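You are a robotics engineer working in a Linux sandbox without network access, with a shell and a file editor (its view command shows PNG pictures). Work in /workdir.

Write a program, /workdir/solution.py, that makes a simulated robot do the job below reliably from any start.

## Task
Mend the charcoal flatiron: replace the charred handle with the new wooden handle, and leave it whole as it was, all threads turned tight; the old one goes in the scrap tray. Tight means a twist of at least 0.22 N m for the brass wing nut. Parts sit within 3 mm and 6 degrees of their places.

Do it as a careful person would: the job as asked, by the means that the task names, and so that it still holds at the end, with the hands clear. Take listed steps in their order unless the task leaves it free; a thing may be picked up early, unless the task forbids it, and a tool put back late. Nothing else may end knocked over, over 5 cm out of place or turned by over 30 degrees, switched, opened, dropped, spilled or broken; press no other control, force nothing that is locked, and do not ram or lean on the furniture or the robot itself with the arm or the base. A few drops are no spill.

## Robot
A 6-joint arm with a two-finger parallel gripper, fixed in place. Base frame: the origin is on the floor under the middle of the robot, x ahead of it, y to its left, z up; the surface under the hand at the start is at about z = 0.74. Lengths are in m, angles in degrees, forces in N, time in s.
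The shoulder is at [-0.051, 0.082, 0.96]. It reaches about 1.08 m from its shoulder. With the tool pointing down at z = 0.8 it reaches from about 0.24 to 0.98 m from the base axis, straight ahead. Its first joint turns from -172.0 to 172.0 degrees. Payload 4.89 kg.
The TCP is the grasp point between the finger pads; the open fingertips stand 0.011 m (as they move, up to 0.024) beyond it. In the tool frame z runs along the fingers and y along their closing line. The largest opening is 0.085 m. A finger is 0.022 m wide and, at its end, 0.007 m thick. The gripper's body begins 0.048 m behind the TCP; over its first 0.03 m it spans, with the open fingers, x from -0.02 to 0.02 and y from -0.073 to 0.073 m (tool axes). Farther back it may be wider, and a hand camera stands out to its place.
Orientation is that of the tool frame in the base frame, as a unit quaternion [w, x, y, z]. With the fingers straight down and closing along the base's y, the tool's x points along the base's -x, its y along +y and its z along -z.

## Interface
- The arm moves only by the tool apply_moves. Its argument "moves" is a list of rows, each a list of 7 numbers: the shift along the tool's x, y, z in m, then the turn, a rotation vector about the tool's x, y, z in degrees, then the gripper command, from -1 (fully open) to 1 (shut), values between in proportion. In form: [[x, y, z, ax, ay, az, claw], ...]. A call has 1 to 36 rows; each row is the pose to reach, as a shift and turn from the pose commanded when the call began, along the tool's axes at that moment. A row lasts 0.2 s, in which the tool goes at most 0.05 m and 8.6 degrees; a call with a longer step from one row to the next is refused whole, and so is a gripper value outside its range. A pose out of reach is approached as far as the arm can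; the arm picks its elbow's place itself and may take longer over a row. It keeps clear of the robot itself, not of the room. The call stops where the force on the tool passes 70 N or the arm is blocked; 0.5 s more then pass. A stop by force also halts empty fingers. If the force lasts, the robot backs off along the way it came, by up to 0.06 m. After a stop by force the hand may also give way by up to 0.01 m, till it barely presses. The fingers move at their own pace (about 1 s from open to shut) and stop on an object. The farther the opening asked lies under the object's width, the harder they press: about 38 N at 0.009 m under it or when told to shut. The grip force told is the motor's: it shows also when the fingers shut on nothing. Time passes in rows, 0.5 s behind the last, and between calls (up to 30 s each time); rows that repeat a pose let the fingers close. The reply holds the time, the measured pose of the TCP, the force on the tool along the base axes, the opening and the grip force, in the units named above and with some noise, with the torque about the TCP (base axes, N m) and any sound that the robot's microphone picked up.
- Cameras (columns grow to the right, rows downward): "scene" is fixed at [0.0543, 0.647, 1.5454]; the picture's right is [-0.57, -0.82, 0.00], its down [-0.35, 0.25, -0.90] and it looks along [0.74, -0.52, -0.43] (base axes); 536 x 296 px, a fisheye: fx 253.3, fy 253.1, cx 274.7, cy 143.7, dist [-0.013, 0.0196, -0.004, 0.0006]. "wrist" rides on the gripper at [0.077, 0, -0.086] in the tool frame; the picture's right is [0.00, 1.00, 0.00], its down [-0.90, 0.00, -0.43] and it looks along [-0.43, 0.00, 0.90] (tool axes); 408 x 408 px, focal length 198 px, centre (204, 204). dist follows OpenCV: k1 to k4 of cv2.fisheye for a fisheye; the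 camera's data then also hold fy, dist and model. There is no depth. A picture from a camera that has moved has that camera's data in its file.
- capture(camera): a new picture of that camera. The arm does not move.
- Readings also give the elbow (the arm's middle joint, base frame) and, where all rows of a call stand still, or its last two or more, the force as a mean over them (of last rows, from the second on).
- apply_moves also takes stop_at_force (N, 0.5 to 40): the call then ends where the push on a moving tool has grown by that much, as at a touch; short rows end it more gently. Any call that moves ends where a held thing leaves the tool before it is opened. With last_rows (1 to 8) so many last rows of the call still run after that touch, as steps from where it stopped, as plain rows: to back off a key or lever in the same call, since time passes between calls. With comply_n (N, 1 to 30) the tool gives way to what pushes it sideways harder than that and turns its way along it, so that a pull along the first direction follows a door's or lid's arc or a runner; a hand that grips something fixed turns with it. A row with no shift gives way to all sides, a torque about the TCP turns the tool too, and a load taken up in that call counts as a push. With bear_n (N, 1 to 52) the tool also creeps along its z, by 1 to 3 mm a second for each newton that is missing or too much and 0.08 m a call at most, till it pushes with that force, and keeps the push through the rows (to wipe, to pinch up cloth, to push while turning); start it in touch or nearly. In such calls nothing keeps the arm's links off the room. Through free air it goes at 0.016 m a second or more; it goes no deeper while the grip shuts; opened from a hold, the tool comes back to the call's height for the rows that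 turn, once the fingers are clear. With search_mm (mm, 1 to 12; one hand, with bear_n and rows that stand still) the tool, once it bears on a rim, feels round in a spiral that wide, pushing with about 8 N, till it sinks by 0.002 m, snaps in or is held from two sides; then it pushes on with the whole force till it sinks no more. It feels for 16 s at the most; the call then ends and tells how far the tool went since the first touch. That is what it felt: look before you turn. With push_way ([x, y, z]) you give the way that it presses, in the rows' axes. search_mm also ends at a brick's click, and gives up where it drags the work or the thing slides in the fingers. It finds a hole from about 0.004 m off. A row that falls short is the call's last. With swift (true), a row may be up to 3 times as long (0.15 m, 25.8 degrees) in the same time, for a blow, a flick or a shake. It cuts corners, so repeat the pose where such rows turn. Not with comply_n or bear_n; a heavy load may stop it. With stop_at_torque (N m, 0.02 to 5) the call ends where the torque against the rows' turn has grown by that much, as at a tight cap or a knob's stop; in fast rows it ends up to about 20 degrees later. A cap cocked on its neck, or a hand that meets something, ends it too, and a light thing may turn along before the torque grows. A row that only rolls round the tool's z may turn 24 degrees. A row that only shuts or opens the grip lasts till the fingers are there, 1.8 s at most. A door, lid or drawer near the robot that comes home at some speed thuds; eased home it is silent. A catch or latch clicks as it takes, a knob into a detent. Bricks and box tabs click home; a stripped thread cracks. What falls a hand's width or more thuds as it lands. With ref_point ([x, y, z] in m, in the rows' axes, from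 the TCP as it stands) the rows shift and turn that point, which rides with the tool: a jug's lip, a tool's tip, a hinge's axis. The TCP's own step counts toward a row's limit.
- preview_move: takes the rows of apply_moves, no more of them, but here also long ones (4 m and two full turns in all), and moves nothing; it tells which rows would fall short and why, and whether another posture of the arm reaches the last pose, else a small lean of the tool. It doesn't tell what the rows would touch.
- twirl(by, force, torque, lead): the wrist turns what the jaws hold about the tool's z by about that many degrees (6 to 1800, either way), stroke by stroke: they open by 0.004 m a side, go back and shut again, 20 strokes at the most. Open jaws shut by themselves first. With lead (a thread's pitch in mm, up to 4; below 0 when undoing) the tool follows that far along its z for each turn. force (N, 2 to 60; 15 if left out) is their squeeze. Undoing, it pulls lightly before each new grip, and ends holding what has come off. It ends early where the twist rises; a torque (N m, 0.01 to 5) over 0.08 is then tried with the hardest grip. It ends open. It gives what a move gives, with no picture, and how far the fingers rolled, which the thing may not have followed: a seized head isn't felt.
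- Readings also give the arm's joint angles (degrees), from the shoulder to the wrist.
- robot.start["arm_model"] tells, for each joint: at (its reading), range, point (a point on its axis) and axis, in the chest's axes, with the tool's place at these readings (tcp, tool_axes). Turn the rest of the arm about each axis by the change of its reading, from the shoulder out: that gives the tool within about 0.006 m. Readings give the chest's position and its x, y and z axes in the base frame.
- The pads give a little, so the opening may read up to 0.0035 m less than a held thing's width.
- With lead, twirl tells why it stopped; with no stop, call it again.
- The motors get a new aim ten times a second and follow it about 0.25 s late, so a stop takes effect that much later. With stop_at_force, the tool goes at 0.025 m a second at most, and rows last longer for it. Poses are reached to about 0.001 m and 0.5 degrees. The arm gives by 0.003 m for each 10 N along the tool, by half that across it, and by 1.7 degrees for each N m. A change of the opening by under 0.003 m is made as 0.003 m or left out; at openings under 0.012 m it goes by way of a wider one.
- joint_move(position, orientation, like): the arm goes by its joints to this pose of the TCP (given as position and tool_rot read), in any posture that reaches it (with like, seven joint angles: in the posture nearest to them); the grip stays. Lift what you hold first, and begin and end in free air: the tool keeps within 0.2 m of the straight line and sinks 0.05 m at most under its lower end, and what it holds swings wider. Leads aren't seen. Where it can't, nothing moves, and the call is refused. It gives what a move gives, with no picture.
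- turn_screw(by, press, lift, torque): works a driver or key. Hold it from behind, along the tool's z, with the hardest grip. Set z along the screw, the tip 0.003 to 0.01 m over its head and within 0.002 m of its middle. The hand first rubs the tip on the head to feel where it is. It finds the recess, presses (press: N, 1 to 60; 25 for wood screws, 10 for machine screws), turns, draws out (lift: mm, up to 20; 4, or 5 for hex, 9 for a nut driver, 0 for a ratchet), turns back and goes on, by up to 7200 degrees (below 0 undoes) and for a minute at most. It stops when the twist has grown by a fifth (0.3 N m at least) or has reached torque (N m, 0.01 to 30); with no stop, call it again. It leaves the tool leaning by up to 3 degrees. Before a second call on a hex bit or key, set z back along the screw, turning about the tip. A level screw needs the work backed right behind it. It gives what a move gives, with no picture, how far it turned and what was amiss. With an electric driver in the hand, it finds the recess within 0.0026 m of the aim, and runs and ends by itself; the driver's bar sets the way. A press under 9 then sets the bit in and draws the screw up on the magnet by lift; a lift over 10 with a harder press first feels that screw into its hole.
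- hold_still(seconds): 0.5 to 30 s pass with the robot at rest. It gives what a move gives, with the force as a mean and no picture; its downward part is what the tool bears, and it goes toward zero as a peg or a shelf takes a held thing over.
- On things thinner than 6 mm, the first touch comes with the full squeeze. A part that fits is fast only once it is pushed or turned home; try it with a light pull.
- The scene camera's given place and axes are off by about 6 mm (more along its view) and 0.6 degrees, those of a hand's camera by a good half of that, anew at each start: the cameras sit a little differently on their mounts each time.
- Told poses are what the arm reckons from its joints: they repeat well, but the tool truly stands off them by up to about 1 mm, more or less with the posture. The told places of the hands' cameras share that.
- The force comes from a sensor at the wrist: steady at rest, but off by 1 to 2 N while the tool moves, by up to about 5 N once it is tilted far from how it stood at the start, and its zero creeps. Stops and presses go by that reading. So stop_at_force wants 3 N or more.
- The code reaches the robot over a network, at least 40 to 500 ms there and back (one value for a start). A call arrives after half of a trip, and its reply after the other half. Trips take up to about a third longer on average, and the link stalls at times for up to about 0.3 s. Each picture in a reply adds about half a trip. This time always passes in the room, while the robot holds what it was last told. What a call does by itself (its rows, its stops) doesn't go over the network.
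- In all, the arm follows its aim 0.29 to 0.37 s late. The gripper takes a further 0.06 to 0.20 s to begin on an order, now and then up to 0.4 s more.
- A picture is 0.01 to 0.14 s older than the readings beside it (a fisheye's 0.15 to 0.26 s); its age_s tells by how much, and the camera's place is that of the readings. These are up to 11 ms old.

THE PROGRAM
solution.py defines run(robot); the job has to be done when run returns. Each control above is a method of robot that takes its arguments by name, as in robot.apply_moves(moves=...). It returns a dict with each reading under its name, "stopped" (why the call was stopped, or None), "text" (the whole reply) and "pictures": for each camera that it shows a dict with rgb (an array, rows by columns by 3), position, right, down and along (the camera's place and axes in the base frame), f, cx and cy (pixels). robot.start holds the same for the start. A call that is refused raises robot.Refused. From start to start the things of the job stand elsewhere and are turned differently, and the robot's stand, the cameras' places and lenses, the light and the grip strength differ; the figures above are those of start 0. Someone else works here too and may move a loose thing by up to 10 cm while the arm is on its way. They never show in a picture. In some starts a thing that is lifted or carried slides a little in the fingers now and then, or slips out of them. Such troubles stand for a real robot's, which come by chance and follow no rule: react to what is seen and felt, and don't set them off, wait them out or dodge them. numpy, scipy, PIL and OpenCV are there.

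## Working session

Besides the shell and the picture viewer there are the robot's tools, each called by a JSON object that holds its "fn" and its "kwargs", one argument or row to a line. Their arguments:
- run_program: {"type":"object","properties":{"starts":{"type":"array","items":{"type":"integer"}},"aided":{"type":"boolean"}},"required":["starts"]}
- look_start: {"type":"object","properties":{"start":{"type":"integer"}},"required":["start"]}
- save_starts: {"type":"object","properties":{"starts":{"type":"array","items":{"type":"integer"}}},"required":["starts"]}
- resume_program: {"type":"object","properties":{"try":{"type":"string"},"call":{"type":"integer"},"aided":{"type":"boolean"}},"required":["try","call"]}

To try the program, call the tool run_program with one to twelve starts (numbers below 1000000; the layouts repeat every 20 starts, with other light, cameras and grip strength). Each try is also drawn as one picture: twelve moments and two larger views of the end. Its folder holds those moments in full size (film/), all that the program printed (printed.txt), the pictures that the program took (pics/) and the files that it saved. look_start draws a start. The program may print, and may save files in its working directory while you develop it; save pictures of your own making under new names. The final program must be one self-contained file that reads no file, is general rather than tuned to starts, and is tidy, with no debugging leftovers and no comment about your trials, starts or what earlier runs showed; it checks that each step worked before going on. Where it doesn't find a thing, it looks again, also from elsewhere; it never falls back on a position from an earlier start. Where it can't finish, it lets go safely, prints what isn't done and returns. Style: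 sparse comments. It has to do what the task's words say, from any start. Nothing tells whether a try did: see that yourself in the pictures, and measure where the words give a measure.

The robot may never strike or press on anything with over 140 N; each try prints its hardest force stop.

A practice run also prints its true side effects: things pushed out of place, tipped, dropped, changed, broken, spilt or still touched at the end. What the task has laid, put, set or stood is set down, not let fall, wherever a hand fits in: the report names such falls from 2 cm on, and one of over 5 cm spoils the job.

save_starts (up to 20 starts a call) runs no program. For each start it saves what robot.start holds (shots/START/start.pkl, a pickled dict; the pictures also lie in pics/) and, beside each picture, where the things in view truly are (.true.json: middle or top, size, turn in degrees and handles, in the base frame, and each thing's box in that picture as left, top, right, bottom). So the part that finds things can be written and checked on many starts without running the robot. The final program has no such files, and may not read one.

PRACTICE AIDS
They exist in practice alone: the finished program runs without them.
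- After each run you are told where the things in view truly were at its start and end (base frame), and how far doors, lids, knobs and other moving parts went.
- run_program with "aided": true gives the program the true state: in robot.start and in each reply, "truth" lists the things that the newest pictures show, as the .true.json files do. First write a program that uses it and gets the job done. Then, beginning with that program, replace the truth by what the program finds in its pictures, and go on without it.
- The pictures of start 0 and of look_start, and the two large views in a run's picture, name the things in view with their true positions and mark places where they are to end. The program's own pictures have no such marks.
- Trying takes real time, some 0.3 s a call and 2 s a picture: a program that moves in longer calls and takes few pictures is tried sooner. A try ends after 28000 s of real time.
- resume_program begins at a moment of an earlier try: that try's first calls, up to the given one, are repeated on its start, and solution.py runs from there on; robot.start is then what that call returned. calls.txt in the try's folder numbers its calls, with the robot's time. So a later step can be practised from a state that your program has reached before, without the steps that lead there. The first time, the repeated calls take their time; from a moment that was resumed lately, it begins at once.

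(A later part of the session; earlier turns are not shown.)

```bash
        arm.move(Pose((level(second.yaw) @ handle_grip(45, 180)).R, arm.aim.p))
        self.look_at_held()
        self.put_aside()

    def fit_new_handle(self):
        arm = self.arm
        handle = self.find_handle(NEW)
        if self.seated(handle):
            return True
        if abs((as_it_lies(handle).inverse() @ handle).tilt) > 45:
            self.turn_over(handle)
            return False
        target = self.take_handle(handle, [self.iron @ level(yaw) for yaw in (0, 180)])
        flip = level(wrap(target.yaw - self.iron.yaw))

        def on_posts():
            return straightened(self.iron @ flip @ self.held.inverse(), self.held.p)

        for search in (False, True):
            arm.travel(on_posts().raised(STUD_HEIGHT + 0.012))
            view, seen = self.look_at_held()
            self.track_iron(view, [seen])
            tool = on_posts()
            arm.move(tool.raised(STUD_HEIGHT + 0.005))
            arm.touch(STUD_HEIGHT + 0.01, force=5, step=2 * MM)
            if search and arm.tool.p[2] > tool.p[2] + 0.012:
                arm.run([[0, 0, 0, 0, 0, 0, SHUT]] * 4, bear_n=8, search_mm=3, push_way=list(-UP @ arm.aim.R))
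                arm.aim = arm.tool
            elif arm.tool.p[2] < tool.p[2] + 0.015 and arm.tool.p[2] > tool.p[2] + 0.003:
                arm.bear(10, 0.015)
            if arm.tool.p[2] < tool.p[2] + 0.005:
                break
            arm.move(arm.aim.raised(0.025), step=0.005)
        else:
            raise Mishap('the new handle does not go over the studs')
        arm.move(Pose(arm.aim.R, at_height(arm.aim.p, arm.tool.p[2])))
        self.held = None
        arm.jaws(WIDE)
        views = [arm.look_from(bearing(self.outward()), self.stud(0, 0.09) + side * self.outward())
                 for side in (-0.04, 0.07)]
        self.track_iron(views[1])
        return self.seated(best_fit(views, NEW, [self.iron], (2, 2, 3, 3, 3, 2)))


def run(robot):
    Job(robot).run()
E
cat > d_dev.py <<'E'


# ================================================================ development wrapper
import pickle, sys, time, traceback
_log = open('log.txt', 'w'); _shots = []; _truth = [None]
def log(*a): print(*a, file=_log, flush=True)
def _who():
    f = sys._getframe(2); names = []
    while f:
        if isinstance(f.f_locals.get('self'), (Job, Arm)) and f.f_code.co_name not in ('run', 'attempt', 'wrapped'): names.append(f.f_code.co_name)
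        f = f.f_back
    return '.'.join(reversed(names))
def _fmt(b):
    if b is None: return 'None'
    s = f"{b.shape.name} p{np.round(b.p*1000,1)} y{b.yaw:.1f} t{b.tilt:.1f} s{b.support:.2f}"
    c = b.world(np.mean([np.vstack(b.shape.parts).min(0), np.vstack(b.shape.parts).max(0)], 0))
    T = [t for t in (_truth[0] or []) if b.shape.name.split()[0] in t['name'] and 'centre' in t]
    if T and b.support:
        t = min(T, key=lambda t: np.linalg.norm(c - t['centre'])); s += f"  TRUE d{np.round((c-t['centre'])*1000,1)} y{t['yaw']} t{t['tilt']}"
    return s
class _Robot:
    def __init__(s, robot):
        s.r, s.Refused, s.start, s.n = robot, robot.Refused, dict(robot.start), 0
        if 'arm_model' not in s.start:
            s.start = dict(robot.hold_still(seconds=0.5)); s.start['arm_model'] = {'point': [[0.06, 0, 0]]}
            s.start['pictures'] = robot.capture(camera='wrist')['pictures']
        s.last = s.start
    def __getattr__(s, name):
        def call(**kw):
            r = getattr(s.r, name)(**kw); s.n += 1
            if name == 'capture':
                _truth[0] = r.get('truth'); _shots.append(dict(s.last, pictures=r['pictures'], truth=r.get('truth'), tag=_who()))
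                log(f'#{s.n} SHOT {len(_shots)-1} {_who()}')
            else:
                s.last = r
                extra = [l.replace("the force on the tool changed by as much as was asked; the commanded pose now lies on the row's line, as far along as the tool got", 'force')[:200] for l in r['text'].split('\n') if l.split(':')[0] not in ('t','position','tool_rot','contact_force','moment','opening','grip_force','joint angles','elbow','chest position','chest axes','mean force',"joints allow a turn about the tool's z of")]
                if name != 'hold_still':
                    w, x, y, z = r['tool_rot']; P = Pose(Rotation.from_quat([x, y, z, w]).as_matrix(), r['position'])
                    log(f"#{s.n} t{r['t']:.0f} {_who()} p{np.round(P.p*1000,1)} y{wrap(P.yaw+180):.1f} l{180-P.tilt:.1f} j{r['joint angles'][6]:.0f} F{np.round(np.array(r.get('mean force', r['contact_force'])),1)} M{r['moment'][2]} o{r['opening']*1000:.1f} g{r['grip_force']:.0f}", *extra)
            return r
        return call
_best_fit = best_fit
def best_fit(views, shape, guesses, *a, **k):
    b = _best_fit(views, shape, guesses, *a, **k); log('      fit', _fmt(b)); return b
def _wrap(name):
    f = getattr(Job, name)
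    def wrapped(self, *a, **k):
        try: return f(self, *a, **k)
        except Mishap as e: log('!!!! MISHAP', name, e); raise
        finally:
            if name in ('calibrate', 'track_iron', 'survey') and self.iron: log('      iron', _fmt(self.iron), '| tray', _fmt(self.tray))
            if name == 'calibrate': log('      eye', self.arm.eye.R.tolist(), self.arm.eye.p.tolist()); _eyes.append((self.arm.eye.R, self.arm.eye.p, self.iron.R, self.iron.p.copy()))
            if name == 'look_at_held': log('      held', np.round(self.held.p*1000,1), np.round(rotation_vector(self.held.R),1))
    setattr(Job, name, wrapped)
_eyes = []
for _n in ('calibrate', 'track_iron', 'survey', 'look_at_held', 'remove_nut', 'fit_nut', 'scrap_old_handle', 'fit_new_handle', 'find_iron'): _wrap(_n)
def main(job): job.run()
#EXTRA
def run(robot):
    r = _Robot(robot)
    try: main(Job(r))
    except Exception: traceback.print_exc(file=sys.stdout)
    finally:
        print('t', r.last['t']); pickle.dump(dict(shots=_shots, eyes=_eyes), open('shots.pkl', 'wb'))
E
cat > ../build.sh <<'E'
#!/bin/bash
# usage: build.sh final | dev [extra.py]
cd /workdir
cat src/a_vision.py src/b_arm.py src/c_job.py > core.py
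if [ "$1" = final ]; then cp core.py solution.py; else
python3 - "$2" <<'P'
import sys
d=open('src/d_dev.py').read()
if sys.argv[1]: d=d.replace('#EXTRA',open(sys.argv[1]).read())
open('solution.py','w').write(open('core.py').read()+d)
P
fi
python3 -c "import ast;ast.parse(open('solution.py').read())"; wc -l core.py
E
chmod +x ../build.sh; cp ../solution.py ../aided_old.py; ../build.sh dev
```

```text
1083 core.py
```

```bash
cd /workdir && cat build.sh && cat src/a_vision.py
```

```text
#!/bin/bash
# usage: build.sh final | dev [extra.py]
cd /workdir
cat src/a_vision.py src/b_arm.py src/c_job.py > core.py
if [ "$1" = final ]; then cp core.py solution.py; else
python3 - "$2" <<'P'
import sys
d=open('src/d_dev.py').read()
if sys.argv[1]: d=d.replace('#EXTRA',open(sys.argv[1]).read())
open('solution.py','w').write(open('core.py').read()+d)
P
fi
python3 -c "import ast;ast.parse(open('solution.py').read())"; wc -l core.py
"""Replaces the flatiron's charred handle with the new one, guided by the wrist camera and by touch."""
import itertools

import cv2
import numpy as np
from scipy.spatial.transform import Rotation

MM = 0.001
UP = np.array([0.0, 0.0, 1.0])


class Mishap(Exception):
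    """A step went wrong and has to be begun again."""


# ---------------------------------------------------------------- geometry

def rotation(x, y, z):
    return cv2.Rodrigues(np.radians(np.array([x, y, z], float)))[0]


def rotation_vector(R):
    return np.degrees(Rotation.from_matrix(R).as_rotvec())


def bearing(v):
    return np.degrees(np.arctan2(v[1], v[0]))


def wrap(angle, period=360):
    return (angle + period / 2) % period - period / 2


def at_height(p, z):
    return np.array([p[0], p[1], z])


def apart(p, q):
    return np.hypot(p[0] - q[0], p[1] - q[1])


def ramp(x, zero, one):
    return np.clip((x - zero) / (one - zero), 0, 1)


class Pose:
    def __init__(self, R=np.eye(3), p=(0, 0, 0)):
        self.R, self.p = R, np.array(p, float)

    def __matmul__(self, other):
        return Pose(self.R @ other.R, self.world(other.p))

    def inverse(self):
        return Pose(self.R.T, -self.p @ self.R)

    def world(self, points):
        return np.asarray(points) @ self.R.T + self.p

    def local(self, points):
        return (np.asarray(points) - self.p) @ self.R

    def raised(self, height):
        return Pose(self.R, self.p + height * UP)

    def backed(self, distance):
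        return Pose(self.R, self.world([0, 0, -distance]))

    @property
    def yaw(self):
        return bearing(self.R[:, 0])

    @property
    def tilt(self):
        return np.degrees(np.arccos(np.clip(self.R[2, 2], -1, 1)))


def level(yaw, p=(0, 0, 0)):
    return Pose(rotation(0, 0, yaw), p)


def tool_down(yaw, p=(0, 0, 0), lean=0):
    """The camera looks toward `yaw`; a positive lean raises it."""
    return Pose(rotation(0, 0, yaw) @ rotation(0, 180 + lean, 0), p)


# ---------------------------------------------------------------- the things (sizes in mm)

def box(x0, x1, y, z0, z1):
    return prism([(x0, y), (x1, y)], z0, z1)


def prism(half_outline, z0, z1):
    return np.array([[x, side * y, z] for x, y in half_outline for side in (-1, 1) for z in (z0, z1)], float)


def mirrored(points, x_signs=(-1, 1)):
    return np.vstack([np.array(points, float) * [x, y, 1] for x in x_signs for y in (-1, 1)])


def disc(radius, z):
    a = np.arange(16) * np.pi / 8
    return np.column_stack([radius * np.cos(a), radius * np.sin(a), np.full(16, z)])


def colours(rgb):
    r, g, b = np.moveaxis(rgb, -1, 0)
    return (r - g) / (r + g + 4), (g - b) / (g + b + 4), (r + g + b) / 3


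def teal(red, yellow, light):
    return ramp(red, -0.08, -0.14) * ramp(abs(yellow), 0.11, 0.07)


def brass(red, yellow, light):
    return ramp(yellow, 0.24, 0.36)


def lit_brass(red, yellow, light):
    return ramp(yellow, 0.24, 0.36) * ramp(red, 0.02, 0.07)


def wood(red, yellow, light):
    return ramp(red, 0.06, 0.10) * ramp(yellow, 0.37, 0.29)


def steel(red, yellow, light):
    return ramp(abs(red) + abs(yellow), 0.10, 0.05) * ramp(light, 65, 95)


def charcoal(red, yellow, light):
    return ramp(abs(red) + abs(yellow), 0.17, 0.10) * ramp(light, 95, 75)


class Shape:
    """Convex parts, a test of their colour, and the RGB direction in which their outline stands out."""

    def __init__(self, name, parts, colour=None, hue=(0, 0, 0)):
        self.name, self.colour, self.hue = name, colour, np.float32(hue)
        self.parts = [part * MM for part in parts]


class Body(Pose):
    def __init__(self, shape, pose):
        super().__init__(pose.R, pose.p)
        self.shape, self.support = shape, 0.0

    def corners(self):
        return self.world(np.vstack(self.shape.parts))

    def distance(self, points):
        q = self.local(points)
        return np.min([np.linalg.norm(q - np.clip(q, part.min(0), part.max(0)), axis=-1)
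                       for part in self.shape.parts], 0)


# The iron's origin lies midway between the tops of its posts, x toward the nose; other things' lie at their foot.
IRON = Shape('flatiron', [prism([(-87.6, 29.7), (-83.5, 45.5), (-54, 51.3), (-14, 52.4), (26, 48.4), (62, 38),
                                 (95, 20.8), (120.1, 1.5)], -45.2, -43.6), box(-92.5, -88, 23.5, -48, -45)],
             lit_brass, (0.5, 0.5, -1))
IRON_BULK = Shape('flatiron', [box(-95, 60, 54, -120, -40), box(60, 95, 38, -120, -40), box(95, 122, 21, -120, -20),
                               box(-86, 86, 15, -40, 36)])
HANDLE_PARTS = [mirrored([(x, y, z) for x, y in ((81.1, 6.5), (79.7, 9.8), (76.3, 11.25)) for z in (0.1, 15.3)]),
                mirrored([(43, 10, 0), (43, 14.3, 4.3), (43, 14.3, 13), (43, 13, 18.5), (43, 9.8, 20.8),
                          (48, 11.25, 15.3), (48, 11.25, 0.1)])]
OLD = Shape('charred handle', HANDLE_PARTS, charcoal, (0, -1, 0))
NEW = Shape('new handle', HANDLE_PARTS, wood, (1, -1.3, 0.5))
WING = [(6, 2, 2.7), (14.6, 2, 6.7), (17.7, 2, 13), (17.2, 2, 15.5), (13.4, 2, 17.7), (6, 2, 8.4)]
NUT = Shape('wing nut', [np.vstack([disc(8, 0), disc(6.35, 10.1)]), mirrored(WING, [1]), mirrored(WING, [-1])],
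            brass, (0.2, 0.2, -1))
TRAY = Shape('scrap tray', [box(-60, 60, 110, 20, 24)], steel)
BOARD = Shape('work board', [box(-318.1, 318.1, 128.3, 0, 0)], teal, (-1, 0.3, 0.7))

TABLE_GUESS = 0.74
BOARD_THICKNESS, POST_HEIGHT, LID_DROP, TRAY_FLOOR = 0.012, 0.120, 0.0436, 0.004
STUDS, STUD_HEIGHT = (-0.068, 0.068), 0.023
HANDLE_END, HANDLE_TOP, HANDLE_HALF_LENGTH = 0.016, 0.0208, 0.081
HANDLE_CORE = np.array([0, 0, HANDLE_TOP / 2])
PITCH, THREAD_TURNS = 0.001, 6


# ---------------------------------------------------------------- vision

def hull_order(px):
    return cv2.convexHull(px.astype(np.float32), returnPoints=False)[:, 0]


def edge_normals(polygon):
    edge = np.roll(polygon, -1, 0) - polygon
    length = np.linalg.norm(edge, axis=1) + 1e-9
    return edge[:, ::-1] * [1, -1] / length[:, None], length


def outside(px, polygon):
    normals, _ = edge_normals(polygon)
    return (px @ normals.T - np.sum(normals * polygon, 1)).max(1)


class View:
    """A wrist picture, white-balanced on the board. `eye` is the camera's pose in the tool frame."""

    def __init__(self, picture, tool, opening, eye):
        self.tool, self.eye = tool, eye
        self.f, self.centre = picture['f'], np.array([picture['cx'], picture['cy']]) - 0.5
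        self.rgb = picture['rgb'].astype(np.float32)
        board = self.rgb[teal(*colours(cv2.blur(self.rgb, (5, 5)))) > 0.9]
        if len(board) > 1000:
            self.rgb *= np.float32([66, 100, 102.5]) / np.median(board, 0)
        gap = [0, opening / MM / 2, 0]
        finger = [box(-11, 11, 4, 0, 25) + gap + [0, 4, 0], box(-18, 18, 20, -48, -8) + gap + [0, 20, 0]]
        hand = [part * [1, side, 1] for part in finger for side in (-1, 1)] + [box(-30, 30, 75, -70, -46)]
        self.screens = self.polygons(Body(Shape('hand', hand), tool))

    def project(self, points):
        q = (self.tool @ self.eye).local(points)
        return self.centre + self.f * q[:, :2] / np.maximum(q[:, 2:], 0.005)

    def cast(self, px, z):
        camera = self.tool @ self.eye
        rays = np.column_stack([(px - self.centre) / self.f, np.ones(len(px))]) @ camera.R.T
        return camera.p + rays * (z - camera.p[2]) / np.minimum(rays[:, 2:], -0.05)

    def polygons(self, body):
        return [px[hull_order(px)] for px in (self.project(body.world(part)) for part in body.shape.parts)]

    def likeness(self, colour, hidden_by=()):
        image = colour(*colours(cv2.GaussianBlur(self.rgb, (0, 0), 0.8))).astype(np.float32)
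        for polygon in self.screens + [polygon for body in hidden_by for polygon in self.polygons(body)]:
            cv2.fillConvexPoly(image, np.int32(np.clip(polygon, -9999, 9999)), 0)
        return image

    def spots(self, shape, near, span, least, hidden_by=()):
        """Rough level poses within `span` of `near` where the shape's footprint has its colour, best first."""
        size = max(np.linalg.norm(part[:, :2], axis=1).max() for part in shape.parts)
        cell, heights = min(size / 14, 0.003), shape.parts[0][:, 2]
        steps = np.arange(-span - size, span + size, cell)
        x, y = np.meshgrid(steps, steps)
        plane = near + np.stack([x, y, 0 * x + (2 * heights.max() + heights.min()) / 3], -1)
        px = self.project(plane.reshape(-1, 3)).astype(np.float32).reshape(*x.shape, 2)
        plan = cv2.remap(self.likeness(shape.colour, hidden_by), px[..., 0], px[..., 1], cv2.INTER_LINEAR)
        half, score, yaws = int(size / cell) + 6, np.zeros_like(plan), np.zeros_like(plan)
        for yaw in range(0, 360 if shape is IRON else 180, 5):
            footprint = np.zeros((2 * half + 1, 2 * half + 1), np.float32)
            for part in shape.parts:
                px = level(yaw).world(part)[:, :2] / cell + half
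                cv2.fillConvexPoly(footprint, np.int32(16 * px[hull_order(px)]), 1, shift=4)
            rim = cv2.dilate(footprint, np.ones((11, 11))) - cv2.dilate(footprint, np.ones((3, 3)))
            match = cv2.filter2D(plan, -1, footprint / footprint.sum() - rim / rim.sum())
            yaws[match > score] = yaw
            score = np.maximum(score, match)
        score[np.hypot(x, y) > span] = 0
        for _ in range(4):
            i = np.unravel_index(score.argmax(), score.shape)
            if score[i] > least:
                yield Body(shape, level(yaws[i], at_height(plane[i], near[2])))
            score[np.hypot(x - x[i], y - y[i]) < size] = 0

    def outline(self, body, screens):
        """Points on the body's visible outline, in its own frame, with their outward normals in the picture."""
        polygons, points, normals = self.polygons(body), [], []
        for k, part in enumerate(body.shape.parts):
            corners = part[hull_order(self.project(body.world(part)))]
            normal, length = edge_normals(polygons[k])
            run = np.r_[0, np.cumsum(length)]
            s = np.linspace(0, run[-1], int(np.clip(run[-1] / 2, 12, 400)))[1:-1]
            j = np.searchsorted(run, s) - 1
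            t = ((s - run[j]) / length[j])[:, None]
            on_edge = corners[j] * (1 - t) + np.roll(corners, -1, 0)[j] * t
            px = self.project(body.world(on_edge))
            seen = np.all((px > 4) & (px < np.array(self.rgb.shape[1::-1]) - 5), 1)
            for other in polygons[:k] + polygons[k + 1:]:
                seen &= outside(px + 1.5 * normal[j], other) > 0
            for screen in screens:
                seen &= outside(px, screen) > 2
            points.append(on_edge[seen])
            normals.append(normal[j][seen])
        return np.vstack(points), np.vstack(normals)

    def edges(self, px, normals, hue, reach):
        """Where the hue falls most steeply along each normal, and how steeply."""
        s = np.arange(-reach - 1, reach + 1.1, 0.5)
        profile, image = 0, self.rgb @ hue
        for side in (-1, 0, 1):
            at = np.float32((px + side * normals[:, ::-1] * [1, -1])[:, None] + s[:, None] * normals[:, None])
            profile += cv2.remap(image, at[..., 0], at[..., 1], cv2.INTER_LINEAR, None, cv2.BORDER_REPLICATE) / 3
        fall, s = profile[:, :-4] + profile[:, 1:-3] - profile[:, 3:-1] - profile[:, 4:], s[2:-2]
        i = np.clip(np.argmax(fall * (1 - 0.3 * (s / reach) ** 2), 1), 1, len(s) - 2)
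        a, b, c = (fall[np.arange(len(px)), i + k] for k in (-1, 0, 1))
        offset = s[i] + 0.5 * np.clip(0.5 * (a - c) / np.minimum(a - 2 * b + c, -1e-3), -1, 1)
        return px + offset[:, None] * normals, b


def fit(views, bodies, slack, reaches=(7, 4, 2.5, 2)):
    """Moves bodies till their outlines lie on the pictures' edges; `support` is the share that then does.

    `bodies` run from front to back. `slack` holds, for those that may move (the camera may be one), the
    likely error along and about their own axes, in mm and degrees.
    """
    start = {body: Pose(body.R, body.p) for body in slack}
    x = np.zeros(6 * len(slack))

    def misfit(x, marks):
        for body, d in zip(slack, x.reshape(-1, 6)):
            d = d * slack[body]
            body.R, body.p = start[body].R @ rotation(*d[3:]), start[body].world(d[:3] * MM)
        return np.concatenate([[]] + [np.sum((view.project(body.world(points)) - found) * normals, 1)
                                      for view, body, points, normals, found in marks])

    for reach in reaches:
        marks, expected = [], dict.fromkeys(slack, 5)
        for view in views:
            screens = list(view.screens)
            for body in bodies:
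                points, normals = view.outline(body, screens) if body in slack else ([], [])
                if len(points):
                    found, strength = view.edges(view.project(body.world(points)), normals, body.shape.hue, reach)
                    clear = strength > 14
                    marks.append((view, body, points[clear], normals[clear], found[clear]))
                    expected[body] += len(points)
                screens += view.polygons(body)
        for _ in range(4):
            r = misfit(x, marks)
            J = np.column_stack([(misfit(x + 0.01 * e, marks) - r) / 0.01 for e in np.eye(len(x))])
            weighted = J.T / (1 + (5 * r / reach) ** 2)
            x -= np.linalg.solve(weighted @ J + np.eye(len(x)), weighted @ r + x)
        misfit(x, marks)
    for body in slack:
        body.support = np.sum(abs(misfit(x, [mark for mark in marks if mark[1] is body])) < 0.7) / expected[body]


def best_fit(views, shape, guesses, slack, hidden_by=(), reaches=(7, 4, 2.5, 2)):
    bodies = [Body(shape, guess) for guess in guesses]
    for body in bodies:
        fit(views, [*hidden_by, body], {body: slack}, reaches)
    return max(bodies, key=lambda body: body.support, default=Body(shape, Pose()))
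```

```bash
cd /workdir && cat src/b_arm.py src/d_dev.py
```

```text
# ---------------------------------------------------------------- the arm

SHUT, PINCH, WIDE, FULL = 0.0, 0.026, 0.047, 0.085
FINGERTIP = 0.024
ROLL_LIMIT = 168


def jaw(width):
    return float(np.clip(1 - 2 * width / FULL, -1, 1))


def roll_steps(start, end):
    return np.linspace(start, end, int(abs(end - start) / 23) + 2)[1:]


class Arm:
    """Keeps track of the commanded pose (`aim`), which the rows of each call start from."""

    def __init__(self, robot):
        self.robot, self.reading = robot, robot.start
        self.aim, self.width, self.zero = self.tool, FULL, np.zeros(3)
        self.shoulder = np.add(robot.start['chest position'], robot.start['arm_model']['point'][0])
        self.cruise = TABLE_GUESS + 0.3
        picture = robot.start['pictures']['wrist']
        axes = Rotation.from_matrix(np.column_stack([picture[key] for key in ('right', 'down', 'along')]))
        self.eye = self.tool.inverse() @ Pose(axes.as_matrix(), picture['position'])

    @property
    def tool(self):
        w, x, y, z = self.reading['tool_rot']
        return Pose(Rotation.from_quat([x, y, z, w]).as_matrix(), self.reading['position'])

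    @property
    def force(self):
        return self.reading.get('mean force', self.reading['contact_force']) - self.zero

    @property
    def wrist(self):
        return self.reading['joint angles'][-1]

    @property
    def gripping(self):
        return self.reading['grip_force'] > 10 and self.reading['opening'] > 0.008

    def tare(self):
        self.zero = self.zero + self.force

    def posture(self, pose):
        """The forearm's end and the last joint's angle at this pose of the tool."""
        z = pose.R[:, 2]
        wrist = pose.p - 0.242 * z - self.shoulder
        swing = bearing(wrist) - np.degrees(np.arcsin(0.1333 / max(np.hypot(*wrist[:2]), 0.14)))
        across = level(swing).R[:, 1]
        link = np.cross(z, across) / np.linalg.norm(np.cross(z, across))
        angle = np.degrees(np.arctan2(z @ np.cross(pose.R[:, 0], link), -link @ pose.R[:, 0]))
        return self.shoulder + wrist - 0.0997 * link - 0.1333 * across, angle

    def reaches(self, pose):
        end, angle = self.posture(pose)
        return np.linalg.norm(end - self.shoulder) < 0.803 and abs(angle) < ROLL_LIMIT + 3

    def run(self, rows, **options):
        """Returns why the call was stopped, if it was."""
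        self.reading = self.robot.apply_moves(moves=[[*map(float, row[:6]), jaw(row[6])] for row in rows], **options)
        *last, self.width = rows[-1]
        shift, stopped = np.array(last[:3], float), self.reading['stopped']
        if not stopped:
            self.aim = self.aim @ Pose(rotation(*last[3:]), shift)
        elif "row's line" in self.reading['text'] and shift @ shift > MM ** 2:
            self.aim = self.aim @ Pose(p=shift * (shift @ self.aim.local(self.tool.p)) / (shift @ shift))
        else:
            self.aim = self.tool
        if stopped and not options:
            raise Mishap(stopped)
        return stopped

    def move(self, pose, width=None, step=0.04, settle=0, **options):
        change = self.aim.inverse() @ pose
        way = np.r_[change.p, rotation_vector(change.R)]
        distance = np.linalg.norm(change.p)
        n = int(max(distance / step, np.linalg.norm(way[3:]) / 8)) + 1
        if n + settle > 36:
            halfway = self.aim @ Pose(rotation(*way[3:] / 2), way[:3] / 2)
            return self.move(halfway, width, step, **options) or self.move(pose, width, step, settle, **options)
        width = self.width if width is None else width
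        stopped = self.run([[*way * min(k / n, 1), width] for k in range(1, n + settle + 1)], **options)
        if not stopped and distance > 0.03:
            error = self.aim.inverse() @ self.tool
            if np.linalg.norm(error.p) > 0.006:
                self.aim = self.tool
                raise Mishap('the arm fell short')
            self.aim = self.aim @ Pose(rotation(*rotation_vector(error.R) / 4), error.p / 4)
        return stopped

    def roll(self, angle, settle=0):
        angles = [*roll_steps(0, angle)] + [angle] * settle
        self.run([[0, 0, 0, 0, 0, a, self.width] for a in angles])

    def jaws(self, width):
        self.run([[0, 0, 0, 0, 0, 0, width]] * 3)

    def rise(self, height):
        if self.aim.p[2] < height - 0.003:
            self.move(Pose(self.aim.R, at_height(self.aim.p, height)))

    def travel(self, pose, width=None, height=0):
        """Up to a safe height, across, and down to the pose."""
        above = Pose(pose.R, at_height(pose.p, max(height, self.cruise, pose.p[2])))
        self.rise(max(height, self.cruise))
        if self.aim.p[2] > above.p[2] + 0.1:
            self.move(Pose(self.aim.R, at_height(self.aim.p, above.p[2])))
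        roll = self.posture(above)[1] - self.wrist
        while abs(roll) > 50:
            self.roll(np.clip(roll, -175, 175))
            roll -= np.clip(roll, -175, 175)
        self.move(above, width)
        if above.p[2] > pose.p[2] + MM:
            self.move(pose)

    def bear(self, force, limit):
        """Steps down till the tool bears this force, or up if it is a pull; False if it doesn't within the limit."""
        for _ in range(round(limit / (1.5 * MM))):
            if self.force[2] / force > 1:
                break
            self.move(self.aim.raised(-np.sign(force) * 1.5 * MM), settle=3)
        return self.force[2] / force > 1

    def touch(self, depth, force=2.5, step=1.5 * MM):
        """Lowers the tool by at most `depth`, till it bears on something."""
        goal, held = self.aim.raised(-depth), self.gripping
        while self.aim.p[2] > goal.p[2] + MM:
            self.move(goal, step=step, settle=2, stop_at_force=force + 1.5)
            if held and not self.gripping:
                raise Mishap('the held thing slipped out')
            if self.bear(force, 4.5 * MM):
                return True
        return False

    def look(self):
        self.reading = self.robot.hold_still(seconds=0.5)
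        picture = self.robot.capture(camera='wrist')['pictures']['wrist']
        return View(picture, self.tool, self.reading['opening'], self.eye)

    def look_from(self, yaw, p, width=FULL):
        """Looks from as near to this place as the arm reaches."""
        pose = tool_down(yaw, p)
        for _ in range(60):
            if abs(self.posture(pose)[1]) > ROLL_LIMIT:
                pose = pose @ level(-15 * np.sign(self.posture(pose)[1]))
            elif not self.reaches(pose):
                pose.p[:2] += 0.02 * (self.shoulder - pose.p)[:2]
        self.travel(pose, width)
        return self.look()


# ================================================================ development wrapper
import pickle, sys, time, traceback
_log = open('log.txt', 'w'); _shots = []; _truth = [None]
def log(*a): print(*a, file=_log, flush=True)
def _who():
    f = sys._getframe(2); names = []
    while f:
        if isinstance(f.f_locals.get('self'), (Job, Arm)) and f.f_code.co_name not in ('run', 'attempt', 'wrapped'): names.append(f.f_code.co_name)
        f = f.f_back
    return '.'.join(reversed(names))
def _fmt(b):
    if b is None: return 'None'
    s = f"{b.shape.name} p{np.round(b.p*1000,1)} y{b.yaw:.1f} t{b.tilt:.1f} s{b.support:.2f}"
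    c = b.world(np.mean([np.vstack(b.shape.parts).min(0), np.vstack(b.shape.parts).max(0)], 0))
    T = [t for t in (_truth[0] or []) if b.shape.name.split()[0] in t['name'] and 'centre' in t]
    if T and b.support:
        t = min(T, key=lambda t: np.linalg.norm(c - t['centre'])); s += f"  TRUE d{np.round((c-t['centre'])*1000,1)} y{t['yaw']} t{t['tilt']}"
    return s
class _Robot:
    def __init__(s, robot):
        s.r, s.Refused, s.start, s.n = robot, robot.Refused, dict(robot.start), 0
        if 'arm_model' not in s.start:
            s.start = dict(robot.hold_still(seconds=0.5)); s.start['arm_model'] = {'point': [[0.06, 0, 0]]}
            s.start['pictures'] = robot.capture(camera='wrist')['pictures']
        s.last = s.start
    def __getattr__(s, name):
        def call(**kw):
            r = getattr(s.r, name)(**kw); s.n += 1
            if name == 'capture':
                _truth[0] = r.get('truth'); _shots.append(dict(s.last, pictures=r['pictures'], truth=r.get('truth'), tag=_who()))
                log(f'#{s.n} SHOT {len(_shots)-1} {_who()}')
            else:
                s.last = r
                extra = [l.replace("the force on the tool changed by as much as was asked; the commanded pose now lies on the row's line, as far along as the tool got", 'force')[:200] for l in r['text'].split('\n') if l.split(':')[0] not in ('t','position','tool_rot','contact_force','moment','opening','grip_force','joint angles','elbow','chest position','chest axes','mean force',"joints allow a turn about the tool's z of")]
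                if name != 'hold_still':
                    w, x, y, z = r['tool_rot']; P = Pose(Rotation.from_quat([x, y, z, w]).as_matrix(), r['position'])
                    log(f"#{s.n} t{r['t']:.0f} {_who()} p{np.round(P.p*1000,1)} y{wrap(P.yaw+180):.1f} l{180-P.tilt:.1f} j{r['joint angles'][6]:.0f} F{np.round(np.array(r.get('mean force', r['contact_force'])),1)} M{r['moment'][2]} o{r['opening']*1000:.1f} g{r['grip_force']:.0f}", *extra)
            return r
        return call
_best_fit = best_fit
def best_fit(views, shape, guesses, *a, **k):
    b = _best_fit(views, shape, guesses, *a, **k); log('      fit', _fmt(b)); return b
def _wrap(name):
    f = getattr(Job, name)
    def wrapped(self, *a, **k):
        try: return f(self, *a, **k)
        except Mishap as e: log('!!!! MISHAP', name, e); raise
        finally:
            if name in ('calibrate', 'track_iron', 'survey') and self.iron: log('      iron', _fmt(self.iron), '| tray', _fmt(self.tray))
            if name == 'calibrate': log('      eye', self.arm.eye.R.tolist(), self.arm.eye.p.tolist()); _eyes.append((self.arm.eye.R, self.arm.eye.p, self.iron.R, self.iron.p.copy()))
            if name == 'look_at_held': log('      held', np.round(self.held.p*1000,1), np.round(rotation_vector(self.held.R),1))
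    setattr(Job, name, wrapped)
_eyes = []
for _n in ('calibrate', 'track_iron', 'survey', 'look_at_held', 'remove_nut', 'fit_nut', 'scrap_old_handle', 'fit_new_handle', 'find_iron'): _wrap(_n)
def main(job): job.run()
#EXTRA
def run(robot):
    r = _Robot(robot)
    try: main(Job(r))
    except Exception: traceback.print_exc(file=sys.stdout)
    finally:
        print('t', r.last['t']); pickle.dump(dict(shots=_shots, eyes=_eyes), open('shots.pkl', 'wb'))
```

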